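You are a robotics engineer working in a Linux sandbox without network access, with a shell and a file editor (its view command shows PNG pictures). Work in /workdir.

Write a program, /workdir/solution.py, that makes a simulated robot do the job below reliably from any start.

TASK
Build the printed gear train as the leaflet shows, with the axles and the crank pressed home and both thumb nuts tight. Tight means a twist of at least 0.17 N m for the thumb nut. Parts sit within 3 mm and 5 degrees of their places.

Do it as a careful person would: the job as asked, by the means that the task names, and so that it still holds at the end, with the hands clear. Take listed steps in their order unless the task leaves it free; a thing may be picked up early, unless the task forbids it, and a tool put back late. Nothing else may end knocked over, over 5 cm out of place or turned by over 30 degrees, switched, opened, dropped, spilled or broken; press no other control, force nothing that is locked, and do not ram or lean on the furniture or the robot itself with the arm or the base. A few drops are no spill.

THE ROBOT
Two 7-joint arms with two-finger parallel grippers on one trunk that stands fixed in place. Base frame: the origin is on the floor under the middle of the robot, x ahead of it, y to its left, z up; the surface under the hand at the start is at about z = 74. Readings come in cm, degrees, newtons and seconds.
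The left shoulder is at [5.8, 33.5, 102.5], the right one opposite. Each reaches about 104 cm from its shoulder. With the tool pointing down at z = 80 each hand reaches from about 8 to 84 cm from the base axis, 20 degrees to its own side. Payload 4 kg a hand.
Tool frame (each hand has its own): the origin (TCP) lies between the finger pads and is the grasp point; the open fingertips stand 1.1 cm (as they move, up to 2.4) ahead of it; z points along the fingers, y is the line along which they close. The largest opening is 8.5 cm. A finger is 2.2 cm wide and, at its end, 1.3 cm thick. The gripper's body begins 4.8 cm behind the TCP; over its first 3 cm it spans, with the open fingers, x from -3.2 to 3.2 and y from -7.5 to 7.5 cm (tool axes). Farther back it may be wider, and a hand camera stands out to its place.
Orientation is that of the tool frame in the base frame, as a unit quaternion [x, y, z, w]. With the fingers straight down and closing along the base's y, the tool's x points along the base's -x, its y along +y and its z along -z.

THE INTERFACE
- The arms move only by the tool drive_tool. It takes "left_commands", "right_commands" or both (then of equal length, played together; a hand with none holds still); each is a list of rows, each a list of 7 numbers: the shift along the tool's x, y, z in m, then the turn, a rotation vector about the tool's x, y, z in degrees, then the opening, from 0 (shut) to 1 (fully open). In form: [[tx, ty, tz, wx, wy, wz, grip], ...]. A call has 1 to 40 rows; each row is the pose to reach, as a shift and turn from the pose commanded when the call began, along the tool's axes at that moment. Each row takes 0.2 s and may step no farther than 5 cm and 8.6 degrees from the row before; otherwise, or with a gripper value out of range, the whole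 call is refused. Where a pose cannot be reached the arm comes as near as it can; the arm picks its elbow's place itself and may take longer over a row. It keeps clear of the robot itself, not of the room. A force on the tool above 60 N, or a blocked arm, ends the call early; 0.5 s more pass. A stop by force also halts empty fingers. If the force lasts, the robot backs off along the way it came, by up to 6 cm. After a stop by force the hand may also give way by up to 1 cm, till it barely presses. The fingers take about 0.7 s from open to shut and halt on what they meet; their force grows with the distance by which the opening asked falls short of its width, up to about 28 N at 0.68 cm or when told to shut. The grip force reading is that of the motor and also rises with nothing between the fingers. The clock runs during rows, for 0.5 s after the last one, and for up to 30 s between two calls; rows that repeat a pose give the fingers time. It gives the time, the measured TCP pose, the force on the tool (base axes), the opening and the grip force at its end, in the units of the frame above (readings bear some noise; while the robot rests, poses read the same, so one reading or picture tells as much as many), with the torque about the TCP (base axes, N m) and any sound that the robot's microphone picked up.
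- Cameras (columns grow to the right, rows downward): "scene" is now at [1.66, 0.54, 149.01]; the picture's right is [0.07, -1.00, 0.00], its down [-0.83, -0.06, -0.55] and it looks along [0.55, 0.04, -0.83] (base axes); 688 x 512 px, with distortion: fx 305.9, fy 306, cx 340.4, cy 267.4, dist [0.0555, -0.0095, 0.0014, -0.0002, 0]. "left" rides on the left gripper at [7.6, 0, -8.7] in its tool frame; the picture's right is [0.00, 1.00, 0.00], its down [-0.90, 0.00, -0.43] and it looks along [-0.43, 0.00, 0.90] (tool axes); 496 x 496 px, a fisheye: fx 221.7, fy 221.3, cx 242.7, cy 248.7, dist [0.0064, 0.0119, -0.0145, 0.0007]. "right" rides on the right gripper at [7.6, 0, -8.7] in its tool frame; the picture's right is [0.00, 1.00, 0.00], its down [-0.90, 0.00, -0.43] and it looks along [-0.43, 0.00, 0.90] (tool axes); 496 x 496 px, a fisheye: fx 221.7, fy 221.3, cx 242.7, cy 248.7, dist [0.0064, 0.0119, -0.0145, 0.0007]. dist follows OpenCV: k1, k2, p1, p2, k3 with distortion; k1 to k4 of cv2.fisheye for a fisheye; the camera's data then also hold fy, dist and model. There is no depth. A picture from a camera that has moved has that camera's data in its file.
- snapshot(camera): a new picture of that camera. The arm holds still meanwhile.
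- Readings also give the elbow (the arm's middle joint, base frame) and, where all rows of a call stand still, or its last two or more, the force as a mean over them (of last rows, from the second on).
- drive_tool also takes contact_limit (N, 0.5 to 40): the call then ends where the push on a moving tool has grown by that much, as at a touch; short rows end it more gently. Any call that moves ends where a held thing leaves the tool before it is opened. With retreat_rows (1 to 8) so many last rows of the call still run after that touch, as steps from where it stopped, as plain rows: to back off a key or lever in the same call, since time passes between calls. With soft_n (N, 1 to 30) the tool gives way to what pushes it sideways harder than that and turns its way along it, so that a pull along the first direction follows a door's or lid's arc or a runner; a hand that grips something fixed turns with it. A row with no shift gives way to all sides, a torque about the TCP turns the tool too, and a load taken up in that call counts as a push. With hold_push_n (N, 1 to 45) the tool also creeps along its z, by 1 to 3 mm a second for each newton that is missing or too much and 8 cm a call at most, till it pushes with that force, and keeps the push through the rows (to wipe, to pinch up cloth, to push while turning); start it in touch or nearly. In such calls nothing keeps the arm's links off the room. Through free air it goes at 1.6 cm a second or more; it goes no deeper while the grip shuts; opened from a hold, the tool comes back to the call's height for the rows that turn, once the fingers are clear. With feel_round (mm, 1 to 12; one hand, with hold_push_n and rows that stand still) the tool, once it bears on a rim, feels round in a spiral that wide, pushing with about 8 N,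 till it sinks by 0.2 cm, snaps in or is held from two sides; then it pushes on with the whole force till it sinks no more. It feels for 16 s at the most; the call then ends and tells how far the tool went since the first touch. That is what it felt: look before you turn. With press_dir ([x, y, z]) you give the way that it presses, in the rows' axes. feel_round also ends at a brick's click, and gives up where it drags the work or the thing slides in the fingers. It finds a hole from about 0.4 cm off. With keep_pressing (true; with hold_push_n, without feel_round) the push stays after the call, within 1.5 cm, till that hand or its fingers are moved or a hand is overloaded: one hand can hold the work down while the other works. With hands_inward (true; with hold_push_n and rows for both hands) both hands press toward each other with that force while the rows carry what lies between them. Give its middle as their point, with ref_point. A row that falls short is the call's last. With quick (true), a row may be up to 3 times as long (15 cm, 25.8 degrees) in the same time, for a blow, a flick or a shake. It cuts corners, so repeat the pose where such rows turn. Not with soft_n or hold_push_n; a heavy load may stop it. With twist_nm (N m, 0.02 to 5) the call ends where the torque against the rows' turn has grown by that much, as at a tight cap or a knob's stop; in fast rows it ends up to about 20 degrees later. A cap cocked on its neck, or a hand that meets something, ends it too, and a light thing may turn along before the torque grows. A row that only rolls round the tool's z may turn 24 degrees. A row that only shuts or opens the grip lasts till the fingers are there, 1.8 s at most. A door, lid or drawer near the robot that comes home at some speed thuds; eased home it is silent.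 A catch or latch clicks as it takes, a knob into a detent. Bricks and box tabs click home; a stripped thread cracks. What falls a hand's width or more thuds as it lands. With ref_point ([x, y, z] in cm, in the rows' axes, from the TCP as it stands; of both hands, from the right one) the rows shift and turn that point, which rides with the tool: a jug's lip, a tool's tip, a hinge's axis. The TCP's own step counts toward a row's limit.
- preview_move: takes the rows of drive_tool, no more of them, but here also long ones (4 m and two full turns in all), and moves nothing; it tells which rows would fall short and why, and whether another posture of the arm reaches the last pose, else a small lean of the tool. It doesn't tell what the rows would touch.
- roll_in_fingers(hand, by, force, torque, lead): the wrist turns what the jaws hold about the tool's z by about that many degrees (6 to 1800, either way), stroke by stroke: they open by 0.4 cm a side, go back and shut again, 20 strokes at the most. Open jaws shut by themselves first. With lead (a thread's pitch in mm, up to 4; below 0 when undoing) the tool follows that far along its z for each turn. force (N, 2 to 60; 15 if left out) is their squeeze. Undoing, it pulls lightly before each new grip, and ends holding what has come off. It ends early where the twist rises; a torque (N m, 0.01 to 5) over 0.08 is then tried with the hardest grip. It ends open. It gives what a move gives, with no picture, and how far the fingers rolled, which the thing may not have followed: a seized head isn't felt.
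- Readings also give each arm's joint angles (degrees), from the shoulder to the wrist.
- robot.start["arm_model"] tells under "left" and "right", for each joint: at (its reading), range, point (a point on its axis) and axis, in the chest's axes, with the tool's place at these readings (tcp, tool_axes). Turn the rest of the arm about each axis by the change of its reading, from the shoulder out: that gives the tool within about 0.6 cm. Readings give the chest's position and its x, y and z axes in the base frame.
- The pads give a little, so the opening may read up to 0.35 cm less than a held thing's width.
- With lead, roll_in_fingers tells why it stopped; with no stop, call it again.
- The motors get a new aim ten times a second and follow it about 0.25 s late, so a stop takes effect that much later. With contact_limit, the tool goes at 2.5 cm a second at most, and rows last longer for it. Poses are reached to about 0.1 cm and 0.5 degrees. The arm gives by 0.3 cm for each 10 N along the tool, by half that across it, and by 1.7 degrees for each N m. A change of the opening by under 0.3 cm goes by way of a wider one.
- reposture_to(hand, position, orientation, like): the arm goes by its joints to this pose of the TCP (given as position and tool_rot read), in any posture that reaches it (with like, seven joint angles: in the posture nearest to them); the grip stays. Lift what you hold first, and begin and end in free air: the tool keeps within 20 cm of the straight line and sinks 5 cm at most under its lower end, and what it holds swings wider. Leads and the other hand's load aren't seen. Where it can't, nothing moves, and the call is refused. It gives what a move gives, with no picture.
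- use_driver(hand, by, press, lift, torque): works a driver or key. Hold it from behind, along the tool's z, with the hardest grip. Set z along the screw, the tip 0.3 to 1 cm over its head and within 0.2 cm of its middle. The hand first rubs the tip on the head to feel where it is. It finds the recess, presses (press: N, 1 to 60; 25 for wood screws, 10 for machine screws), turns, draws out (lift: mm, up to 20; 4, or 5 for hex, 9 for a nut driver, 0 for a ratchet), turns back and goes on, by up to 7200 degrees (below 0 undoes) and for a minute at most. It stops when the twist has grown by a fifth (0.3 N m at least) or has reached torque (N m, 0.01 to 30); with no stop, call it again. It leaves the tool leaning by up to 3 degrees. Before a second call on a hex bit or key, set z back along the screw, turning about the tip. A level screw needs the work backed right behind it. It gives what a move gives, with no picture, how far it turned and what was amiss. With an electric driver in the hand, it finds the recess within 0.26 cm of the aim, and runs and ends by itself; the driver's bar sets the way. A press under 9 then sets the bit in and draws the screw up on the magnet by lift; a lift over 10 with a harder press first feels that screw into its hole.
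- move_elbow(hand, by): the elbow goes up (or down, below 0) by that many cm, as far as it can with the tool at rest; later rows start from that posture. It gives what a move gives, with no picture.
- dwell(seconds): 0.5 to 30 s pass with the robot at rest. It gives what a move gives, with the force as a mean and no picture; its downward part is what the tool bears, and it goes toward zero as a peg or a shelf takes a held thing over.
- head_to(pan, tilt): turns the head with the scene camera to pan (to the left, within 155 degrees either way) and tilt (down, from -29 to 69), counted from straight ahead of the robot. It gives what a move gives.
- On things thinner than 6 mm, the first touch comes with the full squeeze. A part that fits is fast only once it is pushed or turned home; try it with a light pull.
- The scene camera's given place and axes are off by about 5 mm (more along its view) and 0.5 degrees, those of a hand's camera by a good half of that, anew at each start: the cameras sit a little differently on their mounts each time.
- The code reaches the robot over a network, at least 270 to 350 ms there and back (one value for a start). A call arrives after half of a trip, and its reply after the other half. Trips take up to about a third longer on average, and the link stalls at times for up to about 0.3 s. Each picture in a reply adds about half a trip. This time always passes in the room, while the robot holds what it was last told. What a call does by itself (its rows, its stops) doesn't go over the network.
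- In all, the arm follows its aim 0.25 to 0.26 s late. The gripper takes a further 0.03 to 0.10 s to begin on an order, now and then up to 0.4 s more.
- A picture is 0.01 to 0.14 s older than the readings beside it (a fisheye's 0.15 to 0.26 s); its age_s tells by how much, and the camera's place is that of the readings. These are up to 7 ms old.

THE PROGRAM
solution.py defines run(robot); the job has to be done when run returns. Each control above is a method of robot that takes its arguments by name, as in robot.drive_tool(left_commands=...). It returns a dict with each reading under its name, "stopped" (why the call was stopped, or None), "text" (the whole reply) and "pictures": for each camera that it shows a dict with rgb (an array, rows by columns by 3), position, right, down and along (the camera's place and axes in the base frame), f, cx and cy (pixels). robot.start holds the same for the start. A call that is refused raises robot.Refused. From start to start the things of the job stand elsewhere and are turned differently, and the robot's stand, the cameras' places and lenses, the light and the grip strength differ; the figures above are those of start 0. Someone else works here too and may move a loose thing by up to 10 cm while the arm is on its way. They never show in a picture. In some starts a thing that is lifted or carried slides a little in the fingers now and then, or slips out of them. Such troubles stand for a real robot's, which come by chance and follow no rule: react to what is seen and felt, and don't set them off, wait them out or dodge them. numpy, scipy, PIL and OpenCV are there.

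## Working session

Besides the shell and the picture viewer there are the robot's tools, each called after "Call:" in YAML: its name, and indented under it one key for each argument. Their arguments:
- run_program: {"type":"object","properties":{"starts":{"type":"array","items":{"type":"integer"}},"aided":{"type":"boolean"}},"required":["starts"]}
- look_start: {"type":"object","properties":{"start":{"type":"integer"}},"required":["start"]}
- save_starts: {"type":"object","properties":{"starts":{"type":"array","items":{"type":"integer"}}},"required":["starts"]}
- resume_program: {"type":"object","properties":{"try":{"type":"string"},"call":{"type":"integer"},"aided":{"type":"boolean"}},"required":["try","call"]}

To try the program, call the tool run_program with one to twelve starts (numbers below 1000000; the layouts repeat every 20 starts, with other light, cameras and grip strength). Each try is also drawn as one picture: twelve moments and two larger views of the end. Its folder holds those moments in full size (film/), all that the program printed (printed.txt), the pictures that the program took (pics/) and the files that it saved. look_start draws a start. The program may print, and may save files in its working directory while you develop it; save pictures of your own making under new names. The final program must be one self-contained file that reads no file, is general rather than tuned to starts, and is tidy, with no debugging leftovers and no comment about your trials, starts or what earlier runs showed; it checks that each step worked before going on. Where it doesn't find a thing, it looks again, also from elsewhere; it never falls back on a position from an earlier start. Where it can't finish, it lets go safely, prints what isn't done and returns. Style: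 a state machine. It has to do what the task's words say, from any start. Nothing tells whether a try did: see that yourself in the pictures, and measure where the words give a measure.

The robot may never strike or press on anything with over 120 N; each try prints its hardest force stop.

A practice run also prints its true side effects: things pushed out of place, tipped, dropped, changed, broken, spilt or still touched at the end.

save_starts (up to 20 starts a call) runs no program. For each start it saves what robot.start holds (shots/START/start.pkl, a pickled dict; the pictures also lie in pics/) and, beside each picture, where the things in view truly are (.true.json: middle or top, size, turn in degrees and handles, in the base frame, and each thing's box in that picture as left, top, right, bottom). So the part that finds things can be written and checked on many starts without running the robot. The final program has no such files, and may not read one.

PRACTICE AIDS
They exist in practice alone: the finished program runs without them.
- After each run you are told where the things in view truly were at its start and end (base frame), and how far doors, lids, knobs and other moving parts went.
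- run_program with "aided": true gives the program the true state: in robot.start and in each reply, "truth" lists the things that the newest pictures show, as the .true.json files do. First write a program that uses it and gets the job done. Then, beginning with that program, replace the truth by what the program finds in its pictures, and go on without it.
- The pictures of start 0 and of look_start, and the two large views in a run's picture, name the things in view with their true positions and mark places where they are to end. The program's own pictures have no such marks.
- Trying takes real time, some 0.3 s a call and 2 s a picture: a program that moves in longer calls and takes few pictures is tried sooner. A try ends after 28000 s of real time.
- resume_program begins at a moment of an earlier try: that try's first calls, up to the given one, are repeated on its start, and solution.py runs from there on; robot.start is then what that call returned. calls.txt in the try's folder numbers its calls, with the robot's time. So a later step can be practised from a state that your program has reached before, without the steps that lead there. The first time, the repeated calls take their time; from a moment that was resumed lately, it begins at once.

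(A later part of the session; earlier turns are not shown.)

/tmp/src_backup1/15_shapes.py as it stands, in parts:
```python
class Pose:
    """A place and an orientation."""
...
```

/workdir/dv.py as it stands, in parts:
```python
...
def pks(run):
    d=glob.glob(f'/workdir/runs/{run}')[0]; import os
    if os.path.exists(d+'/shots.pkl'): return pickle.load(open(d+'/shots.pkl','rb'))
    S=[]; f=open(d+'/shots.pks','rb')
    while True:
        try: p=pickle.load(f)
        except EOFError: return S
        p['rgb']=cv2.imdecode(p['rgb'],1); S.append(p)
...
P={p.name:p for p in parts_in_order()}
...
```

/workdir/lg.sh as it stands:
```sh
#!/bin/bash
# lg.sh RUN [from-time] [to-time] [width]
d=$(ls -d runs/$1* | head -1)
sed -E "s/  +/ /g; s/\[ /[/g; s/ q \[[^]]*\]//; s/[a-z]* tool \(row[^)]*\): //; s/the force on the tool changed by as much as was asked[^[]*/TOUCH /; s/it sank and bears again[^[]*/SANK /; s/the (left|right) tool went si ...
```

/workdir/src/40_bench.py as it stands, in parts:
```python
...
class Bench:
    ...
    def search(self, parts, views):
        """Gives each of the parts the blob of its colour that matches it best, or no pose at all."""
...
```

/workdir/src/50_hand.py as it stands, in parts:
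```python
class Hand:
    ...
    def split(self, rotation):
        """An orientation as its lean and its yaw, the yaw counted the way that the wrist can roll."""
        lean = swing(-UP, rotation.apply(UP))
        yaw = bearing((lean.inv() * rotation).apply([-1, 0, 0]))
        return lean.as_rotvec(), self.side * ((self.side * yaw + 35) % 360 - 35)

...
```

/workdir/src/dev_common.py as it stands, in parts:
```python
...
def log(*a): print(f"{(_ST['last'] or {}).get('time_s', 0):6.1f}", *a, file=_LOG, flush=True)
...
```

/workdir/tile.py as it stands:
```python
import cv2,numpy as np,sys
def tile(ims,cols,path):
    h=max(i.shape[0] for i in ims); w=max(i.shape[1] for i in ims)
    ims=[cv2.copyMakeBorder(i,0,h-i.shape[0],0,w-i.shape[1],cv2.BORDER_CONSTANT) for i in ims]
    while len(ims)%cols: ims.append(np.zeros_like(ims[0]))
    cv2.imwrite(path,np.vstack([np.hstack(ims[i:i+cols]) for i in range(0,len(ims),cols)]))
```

View /workdir/v/a.png

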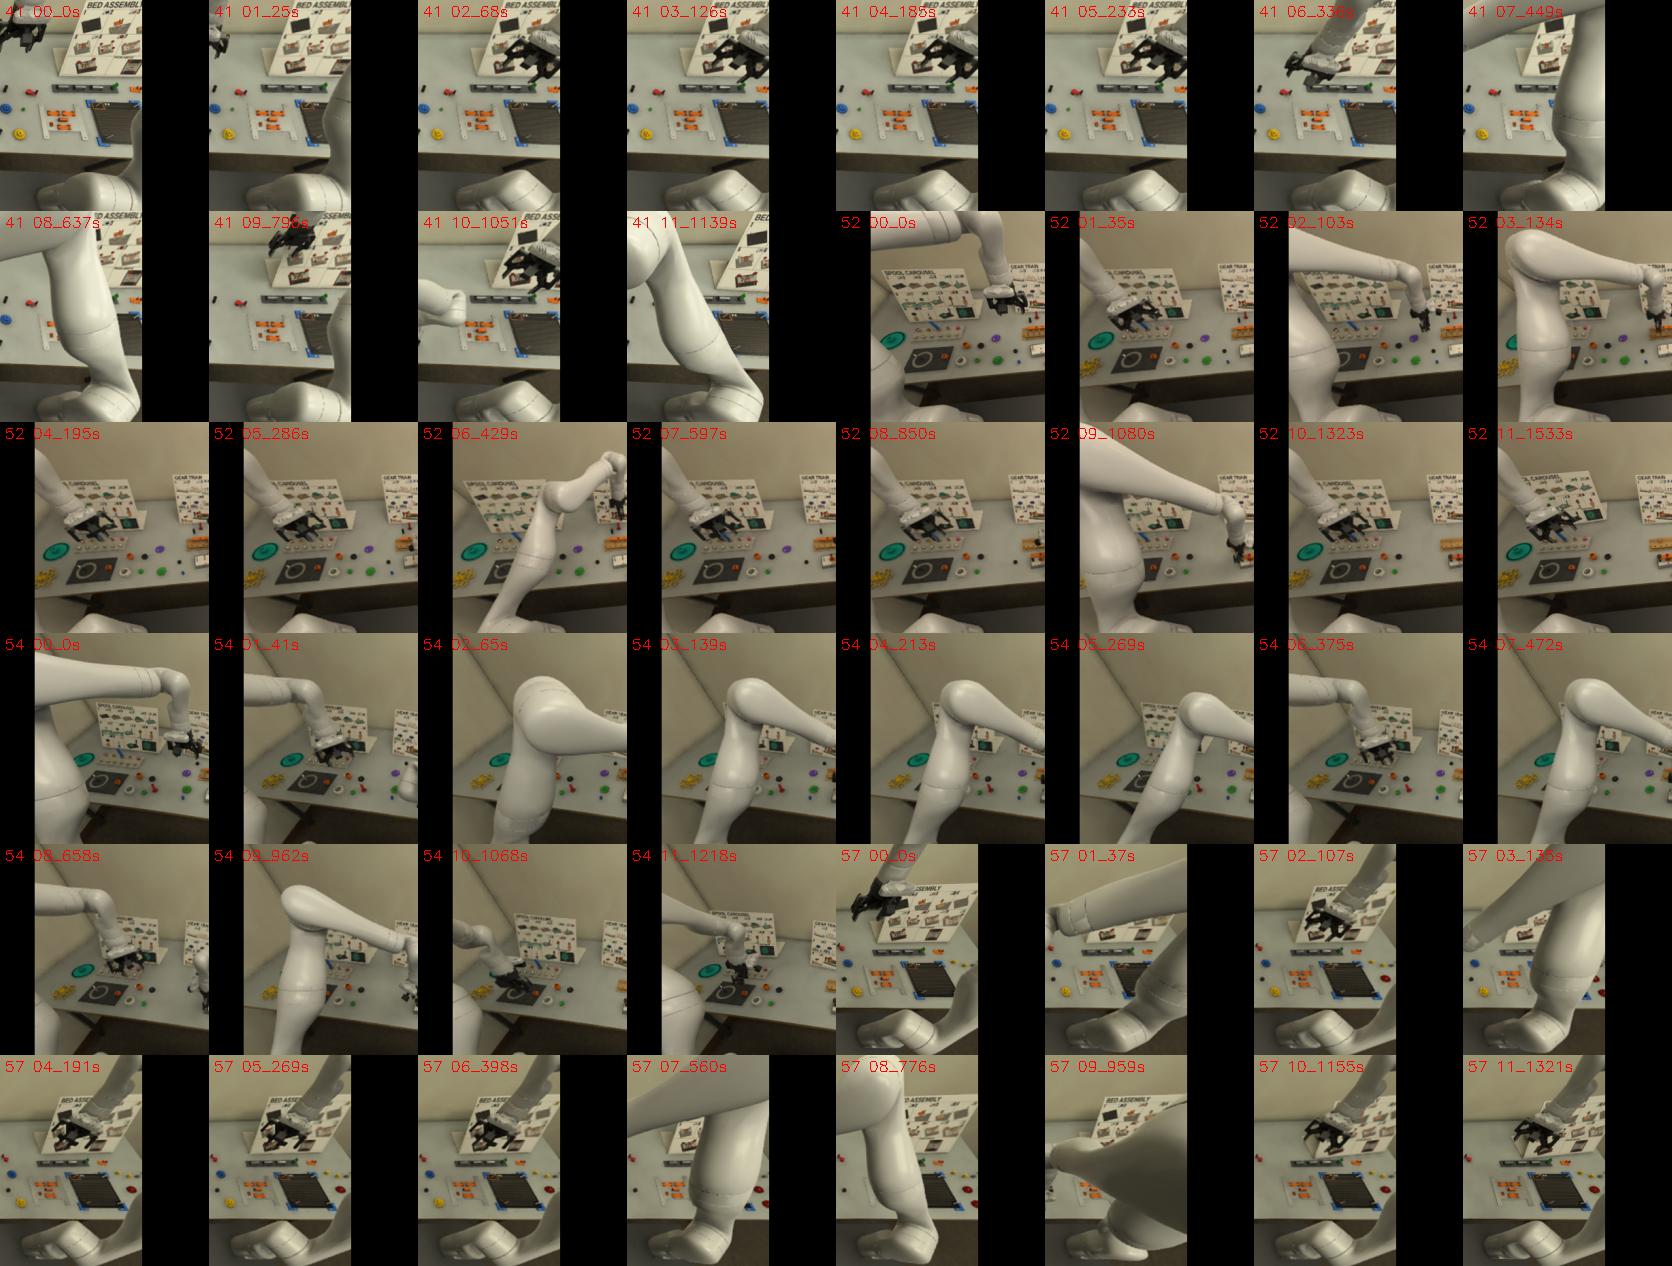

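```bash
cd /workdir; ./lg.sh 016_start58 170 262 250
```

```text
 171.9 l 6 [58.71 3.78 83.85] F [-0.3 0. -0.7] M [0.02 0.03 -0.04] w 2.18 
 175.4 l 13 {cl: 4} [58.73 3.73 78.48] F [0.3 -0.6 -0.3] M [-0.02 0.03 0.01] w 2.18 
 177.1 l 2 [58.75 3.73 78.52] F [0.2 -0.3 1.4] M [-0.01 -0.02 0. ] w 0.82 
 178.6 l 3 {cl: 12} [58.74 3.72 79.77] F [0.2 0.3 0. ] M [0.03 -0.04 0. ] w 0.82 
 178.6 grasp left Hold(width=0.8, height=1.5, x=0.0, slack=90.0, for_fitting=True) 0 True 0.1
 178.6 == offer axle 3
 181.3 l 9 [47.16 0.28 81.65] F [8.7 2.3 2.6] M [0.11 -0.54 -0.09] w 0.84 
 181.3 snap 23 left offer axle 3
 183.6 l 3 [46.91 0.1 81.41] F [12.5 -2.4 8.7] M [-0.04 -0.83 -0.27] w 0.94 
 184.7 l 1 [46.9 0.07 81.29] F [14.4 -3.9 7.9] M [-0.1 -0.8 -0.26] w 0.94 
 185.8 l 1 [46.87 0.08 81.25] F [13.4 -4. 6.8] M [-0.09 -0.77 -0.24] w 0.99 
 186.9 l 1 [46.85 0.09 81.24] F [12.4 -3.2 6.2] M [-0.12 -0.74 -0.24] w 0.99 
 186.9 base [45.9 0.43 74. ] -93.01 true ([41.5, -0.7, 78.1], -93.0) held [-0.05 0. 4.02] [127.28 -127.28 0. ] goal [45.9 0.38 78.97]
 186.9 == enter axle 3
 189.2 l 10 {cl: 2.5} [47.31 0.13 81.06] F [6.8 -0.4 0.4] M [0.01 -0.34 -0.1 ] w 0.81 stopped in row 7 (left hand): TOUCH 
 206.7 l 4 {push: 17, feel: 4} [47.73 0.37 80.82] F [-1.6 -1.9 7.7] M [-0.09 0.08 0. ] w 0.81 ['[0.37, 0.27, -0.15]']
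 206.7 !! TROUBLE Trouble the axle 3 does not go in
 206.7 GAP enter axle 3 1.85
 206.7 == recover axle 3
 208.2 l 3 {cl: 10} [47.78 0.5 81.09] F [-1. -2.2 -1.4] M [-0.12 0.06 0.01] w 0.81 
 208.2 == offer axle 3
 209.5 l 2 [46.64 0.8 81.34] F [8.5 -0.1 -0.3] M [-0.06 -0.51 -0.07] w 0.81 
 209.5 snap 24 left offer axle 3
 211.7 l 3 [46.57 0.94 81.23] F [13.4 -2.7 7.1] M [-0.06 -0.72 -0.12] w 0.83 
 212.8 l 1 [46.53 1.02 81.21] F [12.5 -2.6 5.8] M [-0.13 -0.73 -0.14] w 0.83 
 213.9 l 1 [46.51 1.02 81.16] F [12.1 -3.2 5.9] M [-0.12 -0.71 -0.11] w 0.83 
 215.0 l 1 [46.48 1.05 81.11] F [12.7 -2.4 5.3] M [-0.09 -0.71 -0.14] w 0.83 
 215.0 base [45.31 0.97 74. ] -91.47 true ([40.7, -0.7, 78.1], -91.0) held [-0.05 0. 4.02] [127.28 -127.28 0. ] goal [45.31 0.92 78.97]
 215.0 == enter axle 3
 216.5 l 10 {cl: 2.5} [46.64 1.08 81.11] F [1.9 -0.8 0.3] M [0. -0.15 -0.05] w 0.82 stopped in row 3 (left hand): TOUCH 
 234.2 l 4 {push: 17, feel: 4} [46.68 0.87 80.45] F [5.8 6.3 6.1] M [0.28 -0.35 0.01] w 0.82 ['[0.01, -0.22, -0.2]']
 234.2 !! TROUBLE Trouble the axle 3 does not go in
 234.2 GAP enter axle 3 1.48
 234.2 == recover axle 3
 236.0 l 3 {cl: 10} [46.5 0.85 80.65] F [2.7 -0.4 -2.9] M [-0.13 -0.14 -0.04] w 0.82 stopped in row 3 (left hand): TOUCH 
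 236.0 == offer axle 3
 237.9 l 4 [45.14 0.86 81.41] F [-1. 0. -0.2] M [0.01 0.05 0.02] w 0.82 
 237.9 snap 25 left offer axle 3
 240.0 l 2 [45.15 0.74 81.12] F [-2.3 0.7 10.6] M [0.11 0.14 0.02] w 0.82 
 241.1 l 1 [45.15 0.74 81.11] F [-2.2 1.3 10.4] M [0.09 0.19 0.05] w 0.82 
 242.2 l 1 [45.16 0.73 81.09] F [-2.5 -0.7 10.1] M [0.13 0.16 0.03] w 0.82 
 243.2 l 1 [45.17 0.82 80.73] F [-1.4 -0.7 2.8] M [0.01 0.02 0.01] w 0.82 
 243.2 base [45.13 0.91 74. ] -91.06 true ([40.4, -0.8, 78.1], -91.0) held [-0.05 0. 4.02] [127.28 -127.28 0. ] goal [45.13 0.86 78.97]
 243.2 == enter axle 3
 244.7 l 10 {cl: 2.5} [45.16 0.78 80.57] F [-0.8 -0.8 -1.6] M [-0.05 0.02 -0.02] w 0.82 stopped in row 3 (left hand): TOUCH 
```

```bash
cd /workdir; ./lg.sh 016_start54 85 225 230 | grep -v "^ *[0-9.]* [a-z ]*[0-9]* (array"
```

```text
 102.5 l 18 [58.76 25.17 86.02] F [-0.4 -0.1 0. ] M [-0.01 0. 0.02] w 2.15 
 102.5 snap 18 left find_axle axle 1
 102.5 found [58.74 15.98 77.4 ] 0.0 0.0 true ([58.8, 16.0, 77.4], 0)
 102.5 == pick axle 1
 105.4 l 6 [58.72 15.7 83.9 ] F [0.6 -0.4 -0.1] M [0.02 0. -0.03] w 2.15 
 106.5 l 1 [58.77 15.89 83.91] F [0.1 0.1 -0.2] M [-0.03 -0.01 -0.01] w 2.15 
 109.9 l 13 {cl: 4} [58.81 16.18 78.45] F [-0.6 0.8 -1.3] M [-0.02 0. -0.03] w 2.15 
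 111.5 l 2 [58.8 16.17 78.46] F [-0.3 -0.7 0.6] M [0. 0.01 -0.03] w 0.78 
 113.0 l 3 {cl: 12} [58.75 16.08 79.79] F [-1.4 0. -0.6] M [-0.01 0.01 -0.01] w 0.78 
 113.0 grasp left Hold(width=0.8, height=1.5, x=0.0, slack=90.0, for_fitting=True) 0 True 0.1
 113.0 == offer axle 1
 116.6 l 14 [46.56 7.12 81.15] F [0.2 1.3 -0.5] M [0.02 -0.01 0.01] w 0.78 
 116.6 snap 19 left offer axle 1
 118.6 l 2 [46.59 7.06 81.11] F [-0.4 3.8 12.3] M [0.26 0.01 0. ] w 0.78 
 119.7 l 1 [46.59 7.01 81.11] F [-0.4 2.5 13.1] M [0.22 0.01 0.03] w 0.78 
 120.7 l 1 [46.57 6.97 81.11] F [-0.6 3.3 12.8] M [0.17 0.01 0.02] w 0.78 
 121.8 l 1 [46.57 6.94 81.11] F [0.1 2.4 13.9] M [0.16 0.01 -0.01] w 0.78 
 121.8 base [46.6 -0.67 74. ] -89.06 true ([46.6, -0.7, 77.9], -89.0) held [0.17 0. 3.96] [127.28 -127.28 0. ] goal [46.47 7. 78.91]
 121.8 == enter axle 1
 123.2 l 10 {cl: 2.5} [46.49 6.85 81.13] F [-0.8 -0.2 0.6] M [-0.01 0. -0.01] w 0.78 stopped in row 3 (left hand): TOUCH 
 130.9 l 4 {push: 17, feel: 4} [46.45 6.21 80.11] F [1. -1.2 0.4] M [-0.08 0. -0.01] w 0.78 stopped in row 4 (left hand): SANK ['[0.0, -0.68, -1.01]', 'heard: snap']
 130.9 !! TROUBLE Trouble the axle 1 does not go in
 130.9 GAP enter axle 1 1.2
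 130.9 == recover axle 1
 132.5 l 3 {cl: 10} [46.5 6.07 81.22] F [-0.4 -0.4 -0.5] M [0.02 0. 0.04] w 0.78 ['heard: pop']
 132.5 == offer axle 1
 133.7 l 2 [46.47 6.88 81.12] F [0.4 0.2 -0.8] M [-0.02 0. 0.04] w 0.78 
 133.7 snap 20 left offer axle 1
 135.7 l 2 [46.5 6.89 81.09] F [-2.4 2.3 13.3] M [0.13 0.11 0.01] w 0.78 
 136.7 l 1 [46.52 6.87 81.09] F [-2. 1.3 13.1] M [0.1 0.07 -0.04] w 0.78 
 137.8 l 1 [46.52 6.86 81.09] F [-1.3 0.7 12.6] M [0.08 0.05 0.01] w 0.78 
 138.8 l 1 [46.54 6.85 81.1 ] F [-1. 1. 12.5] M [0.09 0.03 -0.01] w 0.78 
 138.8 base [46.53 -0.66 74. ] -88.7 true ([46.5, -0.7, 77.9], -89.0) held [0.17 0. 3.96] [127.28 -127.28 0. ] goal [46.36 7.01 78.91]
 138.8 == enter axle 1
 140.3 l 10 {cl: 2.5} [46.54 6.98 81.13] F [-0.5 0.5 1.4] M [0. 0.02 -0.01] w 0.78 stopped in row 3 (left hand): TOUCH 
 152.1 l 4 {push: 17, feel: 4} [46.36 6.23 80.09] F [0.2 1.2 0.1] M [0.02 0. 0.01] w 0.78 stopped in row 4 (left hand): SANK ['[-0.16, -0.75, -1.01]', 'heard: snap']
 152.1 !! TROUBLE Trouble the axle 1 does not go in
 152.1 GAP enter axle 1 1.18
 152.1 == recover axle 1
 153.5 l 3 {cl: 10} [46.45 6.26 81.2 ] F [-0.1 0.9 -0.4] M [-0.02 -0.03 -0.01] w 0.78 ['heard: pop']
 153.5 == offer axle 1
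 154.8 l 2 [46.43 7.03 81.21] F [0.9 0.1 0.1] M [0.02 0.03 0.01] w 0.78 
 154.8 snap 21 left offer axle 1
 156.8 l 2 [46.44 7. 81.08] F [-0.3 2.8 13.4] M [0.16 0.03 0.01] w 0.78 
 157.8 l 1 [46.44 6.96 81.08] F [0.1 1.8 12.9] M [0.17 -0.03 0.04] w 0.78 
 158.8 l 1 [46.44 6.93 81.09] F [-0.4 1.1 11.7] M [0.15 0.01 0.07] w 0.78 
 159.9 l 1 [46.44 6.9 81.09] F [-0.7 0.8 11.7] M [0.12 -0.02 0. ] w 0.78 
 159.9 base [46.48 -0.67 74. ] -88.47 true ([46.5, -0.7, 77.9], -88.0) held [0.17 0. 3.96] [127.28 -127.28 0. ] goal [46.28 7. 78.91]
 159.9 == enter axle 1
 161.2 l 10 {cl: 2.5} [46.34 6.98 81.11] F [0.6 -0.5 1.8] M [0. 0.04 0.01] w 0.78 stopped in row 2 (left hand): TOUCH 
 178.6 l 4 {push: 17, feel: 4} [46.34 6.98 81.08] F [-0.2 0.6 7. ] M [0.04 0.03 -0.04] w 0.78 ['[0.02, 0.01, -0.01]']
 178.6 !! TROUBLE Trouble the axle 1 does not go in
 178.6 GAP enter axle 1 2.17
 178.6 == recover axle 1
 179.8 l 2 {cl: 10} [46.14 7.08 81.1 ] F [0.1 -0.2 -0.8] M [0.02 0. 0.02] w 0.78 
 179.8 == set_down axle 1
 185.6 l 23 [62.38 40.26 79.1 ] F [-2. -0.1 3.7] M [0.04 0.08 -0.04] w 0.78 
 187.0 l 18 {cl: 2} [62.4 40.24 79.11] F [-0.3 0.3 0.1] M [-0.01 -0.04 0.01] w 0.78 stopped in row 3 (left hand): TOUCH 
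 188.4 l 2 [62.41 40.15 79.09] F [-0.5 -0.1 -0.2] M [-0.03 0. 0.01] w 1.83 
 190.3 l 5 [62.37 40.09 86.19] F [0.7 0.1 -0.2] M [-0.04 -0.01 -0.01] w 1.88 
 190.3 == find axle 1
 190.3 == find_axle axle 1
 192.2 l 4 [59.92 48.71 85.75] F [-0.3 -0.7 0.1] M [-0.04 -0.02 0.02] w 2.15 
 192.2 snap 22 left find_axle axle 1
 192.2 found [62.37 40.81 76.9 ] 0.0 0.0 true ([62.4, 40.9, 76.9], 0)
 192.2 == pick axle 1
 194.9 l 5 [62.61 40.64 83.37] F [0.3 -0.2 -0.2] M [0.02 0. 0. ] w 2.15 
 195.9 l 1 [62.5 40.76 83.42] F [-0.6 -0.4 0.5] M [-0.02 -0.03 -0.02] w 2.15 
 196.9 l 1 [62.38 40.85 83.42] F [0.9 0.5 0.6] M [0.02 0.01 0.02] w 2.15 
 200.4 l 13 {cl: 4} [62.36 40.92 77.92] F [0.5 -0.8 0. ] M [-0.01 0. 0. ] w 2.15 
 202.0 l 2 [62.37 40.92 77.94] F [-0.9 0.4 0.6] M [-0.02 0. 0.02] w 0.79 
 203.4 l 3 {cl: 12} [62.29 40.85 79.39] F [0.3 0.3 -0.4] M [-0.01 0.01 -0.01] w 0.79 
 203.4 grasp left Hold(width=0.8, height=1.5, x=0.0, slack=90.0, for_fitting=True) 0 True 0.1
 203.4 == offer axle 1
 208.7 l 22 [46.23 7.06 81.12] F [0.4 0. -0.6] M [0.02 -0.03 0.04] w 0.79 
 208.7 snap 23 left offer axle 1
 210.5 l 2 [46.29 7.05 80.3 ] F [-0.9 0.2 -0.7] M [-0.02 -0.01 0. ] w 0.79 
 210.5 base [46.49 -0.66 74. ] -88.49 true ([46.5, -0.7, 77.9], -88.0) held [0.12 0. 3.94] [142.8 -109.58 0. ] goal [46.29 6.96 78.89]
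 210.5 == enter axle 1
 213.0 l 10 {cl: 2.5} [46.17 7. 79.9 ] F [0.8 -0.4 -0.1] M [-0.01 -0.06 0.03] w 0.79 stopped in row 8 (left hand): TOUCH 
 217.2 l 4 {push: 17, feel: 4} [46.26 6.9 78.96] F [0.4 -0.2 -0.2] M [-0.01 -0.06 -0.01] w 0.79 stopped in row 4 (left hand): SANK ['[0.0, -0.01, -0.6]', 'heard: snap']
 217.2 GAP enter axle 1 0.07
 217.2 == check axle 1
 218.6 l 2 [46.26 6.9 78.96] F [-0.2 -0.7 -0.2] M [0.01 0.02 -0.01] w 1.85 
 220.5 l 5 [46.25 6.93 85.97] F [-0.1 0.6 -0.4] M [-0.02 0.02 0.01] w 1.85 
 220.5 CHECK axle 1 
 220.5 == choose axle 1
 220.5 == find axle 2
 220.5 == find_axle axle 2
 222.7 l 6 [58.69 21.7 85.83] F [-0.8 -0.1 0.4] M [-0.01 -0.04 -0.02] w 2.17 
 222.7 snap 24 left find_axle axle 2
 222.7 found [58.75 12.38 77.4 ] 0.0 0.0 true ([58.8, 12.4, 77.4], 0)
 222.7 == pick axle 2
```

```bash
cd /workdir; cat > t12.py <<'E'
from dv import *
import re,sys
names={'axle':'steel axle','spacer':'gear spacer','pinion':'drive pinion','pillar':'bridge pillar','bridge':'gear bridge','gear':'gear','nut':'nut','crank':'crank'}
def kind(n): return P[n].kind
for d in sorted(glob.glob(f'runs/{sys.argv[1]}_*')):
    S=pks(d.split('/')[-1]); L=open(d+'/log.txt').read().split('\n'); out=[]
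    for k,l in enumerate(L):
        m=re.search(r'snap (\d+) (\w+) offer (.*)',l)
        if not m: continue
        p=S[int(m[1])]; part=P[m[3]]
        h=next((x for x in L[k:k+9] if 'held' in x),None)
        if not h: continue
        a=re.findall(r'\[([^\]]*)\]',h.split('held')[1]); held=Pose(np.array(a[0].split(),float),Rot.from_rotvec(np.array(a[1].split(),float),degrees=True))
        tool=Pose(p['tcp'],Rot.from_quat(p['quat'])); exp=(tool*held)(part.middle)
        T=[t for t in p['truth'] if t['name'].endswith(names[part.kind])]
        if not T: continue
        t=min(T,key=lambda t:np.linalg.norm(np.array(t['centre'])-exp)); e=tool.r.inv().apply(np.array(t['centre'])-exp)
        if np.linalg.norm(e)>0.3 or t['tilt']>2: out.append(f"{p['t']:.0f} #{m[1]} {part.name} {e} tilt {t['tilt']}")
    print(d[5:],' | '.join(out))
E
python3 t12.py 016
```

```text
016_start41 231 #27 axle 5 [-3.78  0.02  2.34] tilt 1
016_start44 240 #27 axle 5 [-3.66  0.13  2.22] tilt 0 | 732 #84 pillar 1 [ 0.02 -0.02  0.07] tilt 179
016_start46 244 #27 axle 5 [3.71 0.09 2.26] tilt 1
016_start48 255 #27 axle 5 [ 3.88 -0.02  2.23] tilt 0
016_start50 234 #27 axle 5 [-3.68  0.11  2.25] tilt 1 | 812 #76 bridge [ 0.02 -0.01 -0.04] tilt 3
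016_start51 239 #27 axle 5 [ 3.93 -0.01  2.31] tilt 0 | 766 #91 output gear [ 0.01  0.02 -0.05] tilt 179
016_start52 241 #27 axle 5 [3.73 0.08 2.23] tilt 3
016_start53 242 #27 axle 5 [ 3.84 -0.02  2.27] tilt 1
016_start54 117 #19 axle 1 [-0.65 -0.04  1.19] tilt 0 | 134 #20 axle 1 [-0.68 -0.04  1.16] tilt 3 | 155 #21 axle 1 [-0.63  0.03  1.15] tilt 3 | 328 #31 axle 5 [ 3.66 -0.14  2.32] tilt 1
016_start57 245 #27 axle 5 [3.69 0.05 2.14] tilt 0
016_start58 181 #23 axle 3 [-0.58 -0.06  2.14] tilt 18 | 210 #24 axle 3 [-0.44 -0.06  2.13] tilt 12 | 238 #25 axle 3 [-0.48 -0.07  1.99] tilt 11
016_start59 228 #27 axle 5 [3.8  0.09 2.24] tilt 0
```

```bash
cd /workdir; ./lg.sh 016_start41 418 515 210 | grep -vE "== (choose|find)|snap"; echo; ./lg.sh 016_start52 308 353 210 | grep -vE "== (choose|find)|snap"; echo; ./lg.sh 016_start52 590 630 210 | grep -vE "== (choose|find)|snap"
```

```text
 418.9 r 9 {cl: 4} [68.44 -14.56 77.11] F [0.2 0. -0.3] M [0.01 0.02 0.04] w 3.02 
 420.6 r 2 [68.45 -14.56 77.15] F [1.3 0.3 0.3] M [-0.01 0.03 0.01] w 1.62 
 422.0 r 3 {cl: 12} [68.4 -14.54 78.48] F [0.4 0.1 0.5] M [0.01 0.01 -0.04] w 1.62 
 422.0 grasp right Hold(width=1.6, height=0.8, x=0.0, slack=90.0, for_fitting=True) 0 True 0.6
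 422.0 == offer purple spacer
 426.9 r 20 [36.67 0.32 85.08] F [1.1 0.3 0.8] M [0.02 -0.02 0. ] w 1.62 
 428.8 r 2 [36.94 -0.28 84.32] F [-0.7 -0.3 -0.8] M [0.02 0. 0. ] w 1.62 
 428.8 base [35.41 7.07 74. ] -78.51 true ([35.3, 7.7, 77.9], -79.0) held [-0.01 0. 3.15] [127.28 127.28 0. ] goal [36.9 -0.27 79.1 ]
 428.8 == enter purple spacer
 431.1 r 10 {cl: 2.5} [36.93 -0.27 83.94] F [0.7 -0.7 0.7] M [-0.02 0.04 -0.01] w 1.62 stopped in row 7 (right hand): TOUCH 
 448.5 r 4 {push: 7, feel: 4} [37.07 -0.02 83.95] F [0.2 0.2 7.7] M [0.06 0.03 0. ] w 1.62 ['[0.09, 0.18, -0.01]']
 448.5 !! TROUBLE Trouble the purple spacer does not go in
 448.5 GAP enter purple spacer 4.85
 448.5 == recover purple spacer
 450.4 r 5 {cl: 10} [37.12 -0.1 85.19] F [0.3 0.8 0.4] M [-0.02 -0.02 -0.04] w 1.62 
 450.4 == offer purple spacer
 451.7 r 2 [36.85 -0.31 85.17] F [-0.1 -0.3 0. ] M [0.03 -0.01 -0.02] w 1.62 
 453.9 r 3 [36.64 0.9 84.37] F [-0.1 0.4 0.2] M [-0.04 -0.03 -0.01] w 1.62 
 453.9 base [35.16 8.24 74. ] -78.54 true ([35.3, 7.7, 77.9], -79.0) held [-0.01 0. 3.15] [127.28 127.28 0. ] goal [36.65 0.9 79.1 ]
 453.9 == enter purple spacer
 456.4 r 10 {cl: 2.5} [36.54 0.93 83.94] F [-0.7 0.3 0.7] M [-0.02 -0.02 -0.03] w 1.62 stopped in row 8 (right hand): TOUCH 
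 473.9 r 4 {push: 7, feel: 4} [36.72 0.88 83.93] F [-1.5 0.6 7.7] M [-0.02 0.01 -0.04] w 1.62 ['[0.11, -0.03, -0.01]']
 473.9 !! TROUBLE Trouble the purple spacer does not go in
 473.9 GAP enter purple spacer 4.83
 473.9 == recover purple spacer
 475.8 r 5 {cl: 10} [36.56 0.7 85.17] F [0. 0.6 0.2] M [-0.04 0.01 -0.03] w 1.62 
 475.8 == set_down purple spacer
 479.6 r 12 [39.31 -12.69 78.23] F [0.4 -0.1 -0.1] M [-0.03 0.04 -0.04] w 1.62 
 483.1 r 19 {cl: 2} [39.26 -12.68 77.16] F [-0.9 -0.3 -0.1] M [-0.01 -0.02 0. ] w 1.62 stopped in row 13 (right hand): TOUCH 
 484.6 r 2 [39.26 -12.58 77.15] F [0.3 0.3 -0.4] M [-0.01 -0.01 -0.01] w 2.68 
 486.6 r 6 [39.28 -12.87 86.14] F [-0.1 -0.1 0.9] M [0. 0. -0.01] w 2.68 
 488.4 r 3 [41.28 -20.25 85.98] F [0.4 0.1 0.6] M [0.01 0.01 0.02] w 2.96 
 491.5 r 6 [39.21 -12.59 80.21] F [0.1 0. 0.2] M [0. 0.03 -0.02] w 2.96 
 491.5 found [39.25 -12.71 75.35] 0.0 0.0 true ([39.2, -12.7, 75.3], 0)
 491.5 == pick purple spacer
 495.1 r 9 {cl: 4} [39.23 -12.61 77.13] F [0.2 -1.2 0.7] M [-0.01 0.03 0. ] w 2.96 
 496.7 r 2 [39.24 -12.62 77.14] F [0.2 0.4 0.2] M [-0.02 0.04 0.02] w 1.56 
 498.2 r 3 {cl: 12} [39.23 -12.63 78.5 ] F [0. 0.6 -0.8] M [0.01 -0.01 0.03] w 1.56 
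 498.2 grasp right Hold(width=1.6, height=0.8, x=0.0, slack=90.0, for_fitting=True) 0 True 0.2
 498.2 == offer purple spacer
 501.3 r 11 [36.66 1.05 85.35] F [0.6 -0.1 0.1] M [-0.02 -0.02 -0.02] w 1.56 
 503.6 r 3 [36.46 1.91 84.4 ] F [0. -1.2 -0.5] M [0.03 0.02 0. ] w 1.56 
 503.6 base [34.99 9.19 74. ] -78.54 true ([35.3, 7.7, 77.9], -79.0) held [-0.08 0. 3.14] [109.58 142.8 0. ] goal [36.47 1.92 79.09]
 503.6 == enter purple spacer
 506.4 r 10 {cl: 2.5} [36.54 1.94 83.44] F [-0.7 0.1 0.9] M [-0.03 0. 0.02] w 1.56 
 506.4 GAP enter purple spacer 4.35
 506.4 == lower purple spacer
 511.6 r 21 {cl: 3.5} [36.41 2.01 79.13] F [0.1 0. 0.7] M [0. 0. 0.02] w 1.56 stopped in row 21 (right hand): TOUCH 
 511.6 GAP lower purple spacer 0.04
 511.6 == check purple spacer
 513.1 r 2 [36.41 2.01 79.13] F [0. 0.2 0.3] M [-0.03 0. 0. ] w 2.69 
 514.9 r 5 [36.42 1.94 86.02] F [-0.2 0. 0.2] M [0.04 -0.02 -0.04] w 2.69 
 514.9 CHECK purple spacer None 0.5084745762711864

 311.4 l 17 [42.58 -9.9 84.89] F [-0.5 0.7 1.2] M [0.04 -0.02 0.03] w 1.6 
 313.4 l 2 [42.57 -9.98 83.97] F [0.6 0.1 0.3] M [-0.01 -0.01 -0.01] w 1.6 
 314.5 l 1 [42.48 -9.91 83.98] F [-0.2 -0.4 -0.7] M [0.03 -0.01 0.01] w 1.6 
 314.5 base [42.21 -6.09 74. ] -84.8 true ([42.2, -6.1, 77.9], -85.0) held [-0.03 0. 2.78] [90. -155.88 0. ] goal [42.55 -9.85 78.73]
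 314.5 == enter blue spacer
 316.7 l 10 {cl: 2.5} [42.63 -9.87 83.58] F [-0.2 0.8 0.8] M [0.01 0.04 0. ] w 1.6 stopped in row 7 (left hand): TOUCH 
 334.2 l 4 {push: 7, feel: 4} [42.76 -10.07 83.57] F [-0.2 0.7 8.8] M [0.01 0. 0. ] w 1.6 ['[0.1, -0.07, -0.01]']
 334.2 !! TROUBLE Trouble the blue spacer does not go in
 334.2 GAP enter blue spacer 4.84
 334.2 == recover blue spacer
 336.1 l 5 {cl: 10} [42.7 -9.9 84.94] F [-0.6 0.3 -0.2] M [0. 0.01 0. ] w 1.6 
 336.1 == offer blue spacer
 337.4 l 2 [42.55 -9.76 84.92] F [-1.1 0.9 0.3] M [0.03 0. 0.04] w 1.6 
 339.4 l 2 [42.59 -9.77 84.05] F [-0.4 0.5 0. ] M [0.02 0.01 -0.01] w 1.6 
 339.4 base [42.19 -6.09 74. ] -84.75 true ([42.2, -6.1, 77.9], -85.0) held [-0.03 0. 2.78] [90. -155.88 0. ] goal [42.54 -9.85 78.73]
 339.4 == enter blue spacer
 341.7 l 10 {cl: 2.5} [42.5 -9.93 83.47] F [-0.4 1.2 -0.4] M [0.04 -0.03 -0.02] w 1.6 stopped in row 7 (left hand): TOUCH 
 353.0 l 4 {push: 7, feel: 4} [42.46 -9.75 78.81] F [0. -0.5 1. ] M [0.02 -0.05 -0.03] w 1.6 stopped in row 4 (left hand): SANK ['[-0.07, 0.11, 0.02]']
 353.0 GAP enter blue spacer 0.08
 353.0 == lower blue spacer
 353.0 GAP lower blue spacer 0.08
 353.0 == check blue spacer

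 591.6 r 14 [42.46 -9.85 84.94] F [-1. 0.6 -0.8] M [0.02 -0.01 0.03] w 2.91 
 593.5 r 2 [42.48 -9.77 84.44] F [0.3 0. -0.7] M [-0.01 -0.02 -0.02] w 2.91 
 594.6 r 1 [42.57 -9.91 84.57] F [-0.9 0.6 -0.6] M [0.02 0.01 0.02] w 2.91 
 594.6 base [42.24 -6.11 74. ] -84.78 true ([42.2, -6.1, 77.9], -85.0) held [0.03 0. 3.21] [127.28 127.28 0. ] goal [42.58 -9.87 80.96]
 594.6 == enter blue gear
 597.0 r 10 {cl: 2.5} [42.7 -9.85 84.01] F [-0.1 -0.8 0. ] M [0.02 0.01 0.01] w 2.91 stopped in row 8 (right hand): TOUCH 
 614.4 r 4 {push: 7, feel: 4} [42.8 -9.73 84. ] F [-0.4 -0.1 5.3] M [0. 0.06 0. ] w 2.91 ['[0.08, 0.07, -0.01]']
 614.4 !! TROUBLE Trouble the blue gear does not go in
 614.4 GAP enter blue gear 3.04
 614.4 == recover blue gear
 616.1 r 4 {cl: 10} [42.84 -9.84 85.25] F [-0.8 -0.6 0. ] M [0.02 -0.03 0.01] w 2.91 
 616.1 == offer blue gear
 617.4 r 2 [42.67 -9.99 85.25] F [0.2 0.4 0.1] M [-0.01 0. -0.01] w 2.91 
 619.4 r 2 [42.58 -9.8 84.36] F [0.9 0.1 -0.8] M [0.03 -0.02 0.01] w 2.91 
 619.4 base [42.22 -6.09 74. ] -84.74 true ([42.2, -6.1, 77.9], -85.0) held [0.03 0. 3.21] [127.28 127.28 0. ] goal [42.56 -9.85 80.96]
 619.4 == enter blue gear
 622.3 r 10 {cl: 2.5} [42.41 -9.83 83.49] F [-0.1 -0.3 -0.8] M [-0.02 -0.01 0.01] w 2.91 
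 622.3 GAP enter blue gear 2.53
 622.3 == lower blue gear
 625.1 r 16 {cl: 3.5} [42.54 -9.88 81.83] F [-0.4 0.6 -0.3] M [0. -0.04 -0.02] w 2.91 stopped in row 10 (right hand): TOUCH 
 626.6 r 3 [42.51 -9.83 82.15] F [0.3 -0.4 -0.2] M [-0.01 0.02 0. ] w 2.91 
 629.7 r 11 {cl: 3.5} [42.55 -9.84 81.02] F [0. -1.2 0.7] M [0. -0.02 0. ] w 2.91 stopped in row 11 (right hand): TOUCH 
 629.7 GAP lower blue gear 0.06
 629.7 == check blue gear
```

```bash
cd /workdir; ./lg.sh 016_start41 703 743 170 | grep -vE "== (choose|find)|snap" | cut -c1-150; echo; ./lg.sh 016_start46 715 757 170 | grep -vE "== (choose|find)|snap"| cut -c1-150; echo; ./lg.sh 016_start52 530 568 150 | grep -vE "== (choose|find)|snap"
```

```text
 705.6 r 15 [36.11 4.15 85.49] F [-0.5 -0.3 0.7] M [0.05 -0.01 -0.03] w 2.87 
 707.6 r 2 [36. 4.14 84.57] F [0.5 -0.4 -0.2] M [0.05 0. 0.02] w 2.87 
 707.6 base [35.31 7.73 74. ] -78.54 true ([35.3, 7.7, 77.9], -79.0) held [-0.04 0. 3.45] [127.28 127.28 0. ] goal [36.05 4.09 81.2 ]
 707.6 == enter blue gear
 710.3 r 9 {cl: 2.5} [36.01 4.1 83.77] F [0. -0.4 0.6] M [-0.01 -0.01 0. ] w 2.87 
 710.3 GAP enter blue gear 2.57
 710.3 == lower blue gear
 713.3 r 16 {cl: 3.5} [36.03 4.04 82.09] F [0.7 0.2 -0.5] M [0.03 0. -0.03] w 2.87 stopped in row 11 (right hand): TOUCH 
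 714.7 r 3 [36.02 4.1 82.44] F [0.3 -0.2 -0.4] M [-0.01 0.04 0.02] w 2.87 
 716.7 r 11 {cl: 3.5} [36.08 4.11 82.13] F [-0.5 0. 1.5] M [-0.02 -0.03 0. ] w 2.87 stopped in row 5 (right hand): TOUCH 
 718.1 r 3 [36.07 4.16 82.5 ] F [-0.5 0. -0.3] M [-0.01 0. -0.02] w 2.87 
 720.4 r 13 {cl: 3.5} [36.03 4.14 82.11] F [-0.7 -0.4 1.3] M [-0.03 -0.05 0. ] w 2.87 stopped in row 7 (right hand): TOUCH 
 722.1 r 4 [36.01 4. 82.48] F [0.3 -0.5 0.3] M [0.01 -0.01 0. ] w 2.87 
 724.1 r 12 {cl: 3.5} [36.02 4.07 82.14] F [0.4 -0.4 0.2] M [-0.01 -0.01 0.01] w 2.87 stopped in row 6 (right hand): TOUCH 
 725.3 r 2 [36.1 4.04 82.38] F [0.6 0.4 -0.6] M [0.02 0.06 -0.02] w 2.87 
 727.2 r 11 {cl: 3.5} [36.08 4.09 82.1 ] F [-0.1 0.8 0.5] M [-0.02 0.01 -0.01] w 2.87 stopped in row 5 (right hand): TOUCH 
 728.9 r 4 [36.08 4.06 82.51] F [0.6 -0.3 -0.2] M [0.02 -0.01 0.03] w 2.87 
 730.9 r 13 {cl: 3.5} [36.06 4.05 82.13] F [0.1 0.4 0.9] M [0.02 0.06 -0.01] w 2.87 stopped in row 6 (right hand): TOUCH 
 732.6 r 4 [36. 4.11 82.51] F [0.7 -0.5 -0.5] M [0.04 -0.02 0. ] w 2.87 
 734.8 r 13 {cl: 3.5} [36.06 4.16 82.11] F [0.3 0.3 1. ] M [0.02 -0.02 -0.03] w 2.87 stopped in row 7 (right hand): TOUCH 
 736.4 r 4 [36.06 4.06 82.44] F [0.3 -0.6 0. ] M [-0.01 0.02 -0.01] w 2.87 
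 738.3 r 11 {cl: 3.5} [36.02 4.08 82.15] F [-0.4 1.2 0.2] M [0. 0. 0.03] w 2.87 stopped in row 5 (right hand): TOUCH 
 739.6 r 2 [36.07 4.07 82.36] F [-0.5 0.1 -0.1] M [0.07 -0.01 0. ] w 2.87 
 739.6 GAP lower blue gear 1.16
 739.6 == check blue gear
 741.0 r 2 [36.07 4.07 82.37] F [0.4 -0.7 0.4] M [-0.02 -0.01 0.01] w 3.96 
 742.5 r 3 [35.98 3.95 86.04] F [0.7 0.2 -0.1] M [0.03 0.01 -0.01] w 3.96 
 742.5 CHECK blue gear 0.7039302685938083 0.786060606060606

 715.2 l 25 [52.4 -19.31 84.26] F [-0.5 -0.5 0.5] M [-0.02 -0.01 0.02] w 5.46 
 717.3 l 2 [52.54 -19.12 83.4 ] F [0.7 -0.1 -0.7] M [-0.01 0.02 -0.01] w 5.46 
 717.3 base [53.37 -11.84 74. ] -96.6 true ([53.4, -11.8, 77.9], -97.0) held [0.16 -0. 2.23] [-127.28 127.28 -0. ] goal [52.52 -19.14 80.88]
 717.3 == enter output gear
 720.2 l 10 {cl: 2.5} [52.43 -19.08 82.53] F [1.1 -0.6 -0.6] M [0. -0.06 -0.01] w 5.46 
 720.2 GAP enter output gear 1.65
 720.2 == lower output gear
 722.9 l 14 {cl: 3.5} [52.5 -19.19 81.69] F [-0.4 -0.6 0.5] M [0.01 0. 0. ] w 5.46 stopped in row 9 (left hand): TOUCH 
 724.5 l 3 [52.59 -19.1 82.25] F [0. 0.1 -0.2] M [-0.01 0. -0.01] w 5.46 
 727.0 l 13 {cl: 3.5} [52.54 -19.18 81.67] F [0.3 -0.9 0. ] M [-0.02 0.03 -0.01] w 5.46 stopped in row 8 (left hand): TOUCH 
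 728.5 l 3 [52.48 -19.05 81.87] F [-0.1 -2.1 -7.3] M [-0.08 -0.03 0. ] w 5.46 
 730.8 l 11 {cl: 3.5} [52.5 -19.12 81.69] F [0.4 -0.9 1.2] M [0. -0.02 -0.03] w 5.46 stopped in row 7 (left hand): TOUCH 
 732.5 l 4 [52.52 -19.1 82.19] F [0.4 0.8 -0.9] M [-0.05 0.02 -0.02] w 5.46 
 735.1 l 13 {cl: 3.5} [52.53 -19.24 81.64] F [0.2 -0.6 0.2] M [0.01 0. -0.02] w 5.46 stopped in row 9 (left hand): TOUCH 
 736.6 l 3 [52.55 -19.09 81.74] F [-0.3 -2.3 -7.3] M [-0.09 0. -0.03] w 5.46 
 738.9 l 11 {cl: 3.5} [52.53 -19.12 81.72] F [0.3 -1.3 0.9] M [-0.03 0.01 0.02] w 5.46 stopped in row 7 (left hand): TOUCH 
 740.5 l 4 [52.49 -19.03 82.18] F [-0.6 -0.1 0.5] M [0. 0.06 0.01] w 5.46 
 742.5 l 13 {cl: 3.5} [52.52 -19.1 81.95] F [0.8 -0.3 -2.4] M [-0.04 0. 0.02] w 5.46 stopped in row 5 (left hand): TOUCH 
 744.0 l 3 [52.52 -19.07 82.28] F [0.3 -0.2 0.1] M [-0.01 0. 0. ] w 5.46 
 746.9 l 13 {cl: 3.5} [52.53 -19.28 81.62] F [-0.3 -0.2 -0.1] M [-0.02 -0.03 -0.05] w 5.46 stopped in row 10 (left hand): TOUCH 
 748.6 l 4 [52.47 -19.09 81.71] F [0.9 -2.1 -5.6] M [-0.13 0.02 0.03] w 5.46 
 750.8 l 11 {cl: 3.5} [52.57 -19.09 81.77] F [-1.1 -0.8 0.3] M [-0.05 0.04 -0.02] w 5.46 stopped in row 6 (left hand): TOUCH 
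 752.2 l 3 [52.45 -19.12 81.8 ] F [0.3 -1.9 -5.2] M [-0.1 -0.01 0.02] w 5.46 
 752.2 GAP lower output gear 0.92
 752.2 == check output gear
 754.5 l 2 [52.56 -19.14 81.92] F [-0.5 -0.2 0.9] M [0. 0. 0.] w 6.48 
 756.2 l 3 [52.28 -19.1 86.15] F [-0.9 -0.3 0.2] M [0.01 0. 0. ] w 6.48 
 756.2 CHECK output gear 1.0026905542918598 0.8011049723756906

 531.0 l 10 {cl: 2.5} [42.2 -6.04 84.27] F [-0.1 -0.3 -0.6] M [-0.02 -0.01 -0.01] w 2.86 stopped in row 9 (left hand): TOUCH 
 538.1 l 4 {push: 7, feel: 4} [42.48 -6.31 83.21] F [-1.2 1.2 1.1] M [0.05 0.08 -0.01] w 2.86 stopped in row 4 (left hand): SANK ['[0.22, -0.21, -1.04
 538.1 GAP enter green gear 2.88
 538.1 == lower green gear
 540.0 l 17 {cl: 3.5} [42.26 -6.09 82.2 ] F [-0.9 0.5 0.6] M [0.04 0.02 0.01] w 2.86 stopped in row 5 (left hand): TOUCH 
 548.9 l 40 [42.14 -6. 81.91] F [0.8 -0.3 0.3] M [0.02 -0.02 0.01] w 2.86 
 551.3 l 13 {cl: 3.5} [42.16 -6.01 81.24] F [1.1 -1.2 0.2] M [-0.02 0.01 -0.02] w 2.86 stopped in row 8 (left hand): TOUCH 
 552.9 l 4 [42.17 -5.93 81.54] F [0.6 0.3 0.1] M [-0.03 0.02 -0.01] w 2.86 
 555.2 l 11 {cl: 3.5} [42.24 -5.95 81.14] F [0.6 0.9 0.3] M [-0.03 -0.01 -0.01] w 2.86 stopped in row 7 (left hand): TOUCH 
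 556.8 l 4 [42.12 -5.95 81.53] F [0.6 -0.8 -0.3] M [0. 0. 0.05] w 2.86 
 558.5 l 11 {cl: 3.5} [42.12 -5.95 81.27] F [-0.4 -0.6 -0.2] M [0.01 0.03 -0.01] w 2.86 stopped in row 4 (left hand): TOUCH 
 559.9 l 2 [42.22 -5.94 81.58] F [0.7 -1.6 -0.2] M [0. -0.01 -0.02] w 2.86 
 561.6 l 11 {cl: 3.5} [42.21 -5.95 81.26] F [-0.2 -0.4 1.2] M [-0.02 -0.01 0.01] w 2.86 stopped in row 4 (left hand): TOUCH 
 563.3 l 4 [42.19 -5.97 81.64] F [0.2 -1.3 -0.2] M [0.01 0. 0.03] w 2.86 
 566.9 l 13 {cl: 3.5} [42.15 -6. 80.37] F [0.7 -0.7 0.3] M [-0.04 -0.02 -0.01] w 2.86 stopped in row 13 (left hand): TOUCH 
 566.9 GAP lower green gear 0.04
 566.9 == check green gear
```

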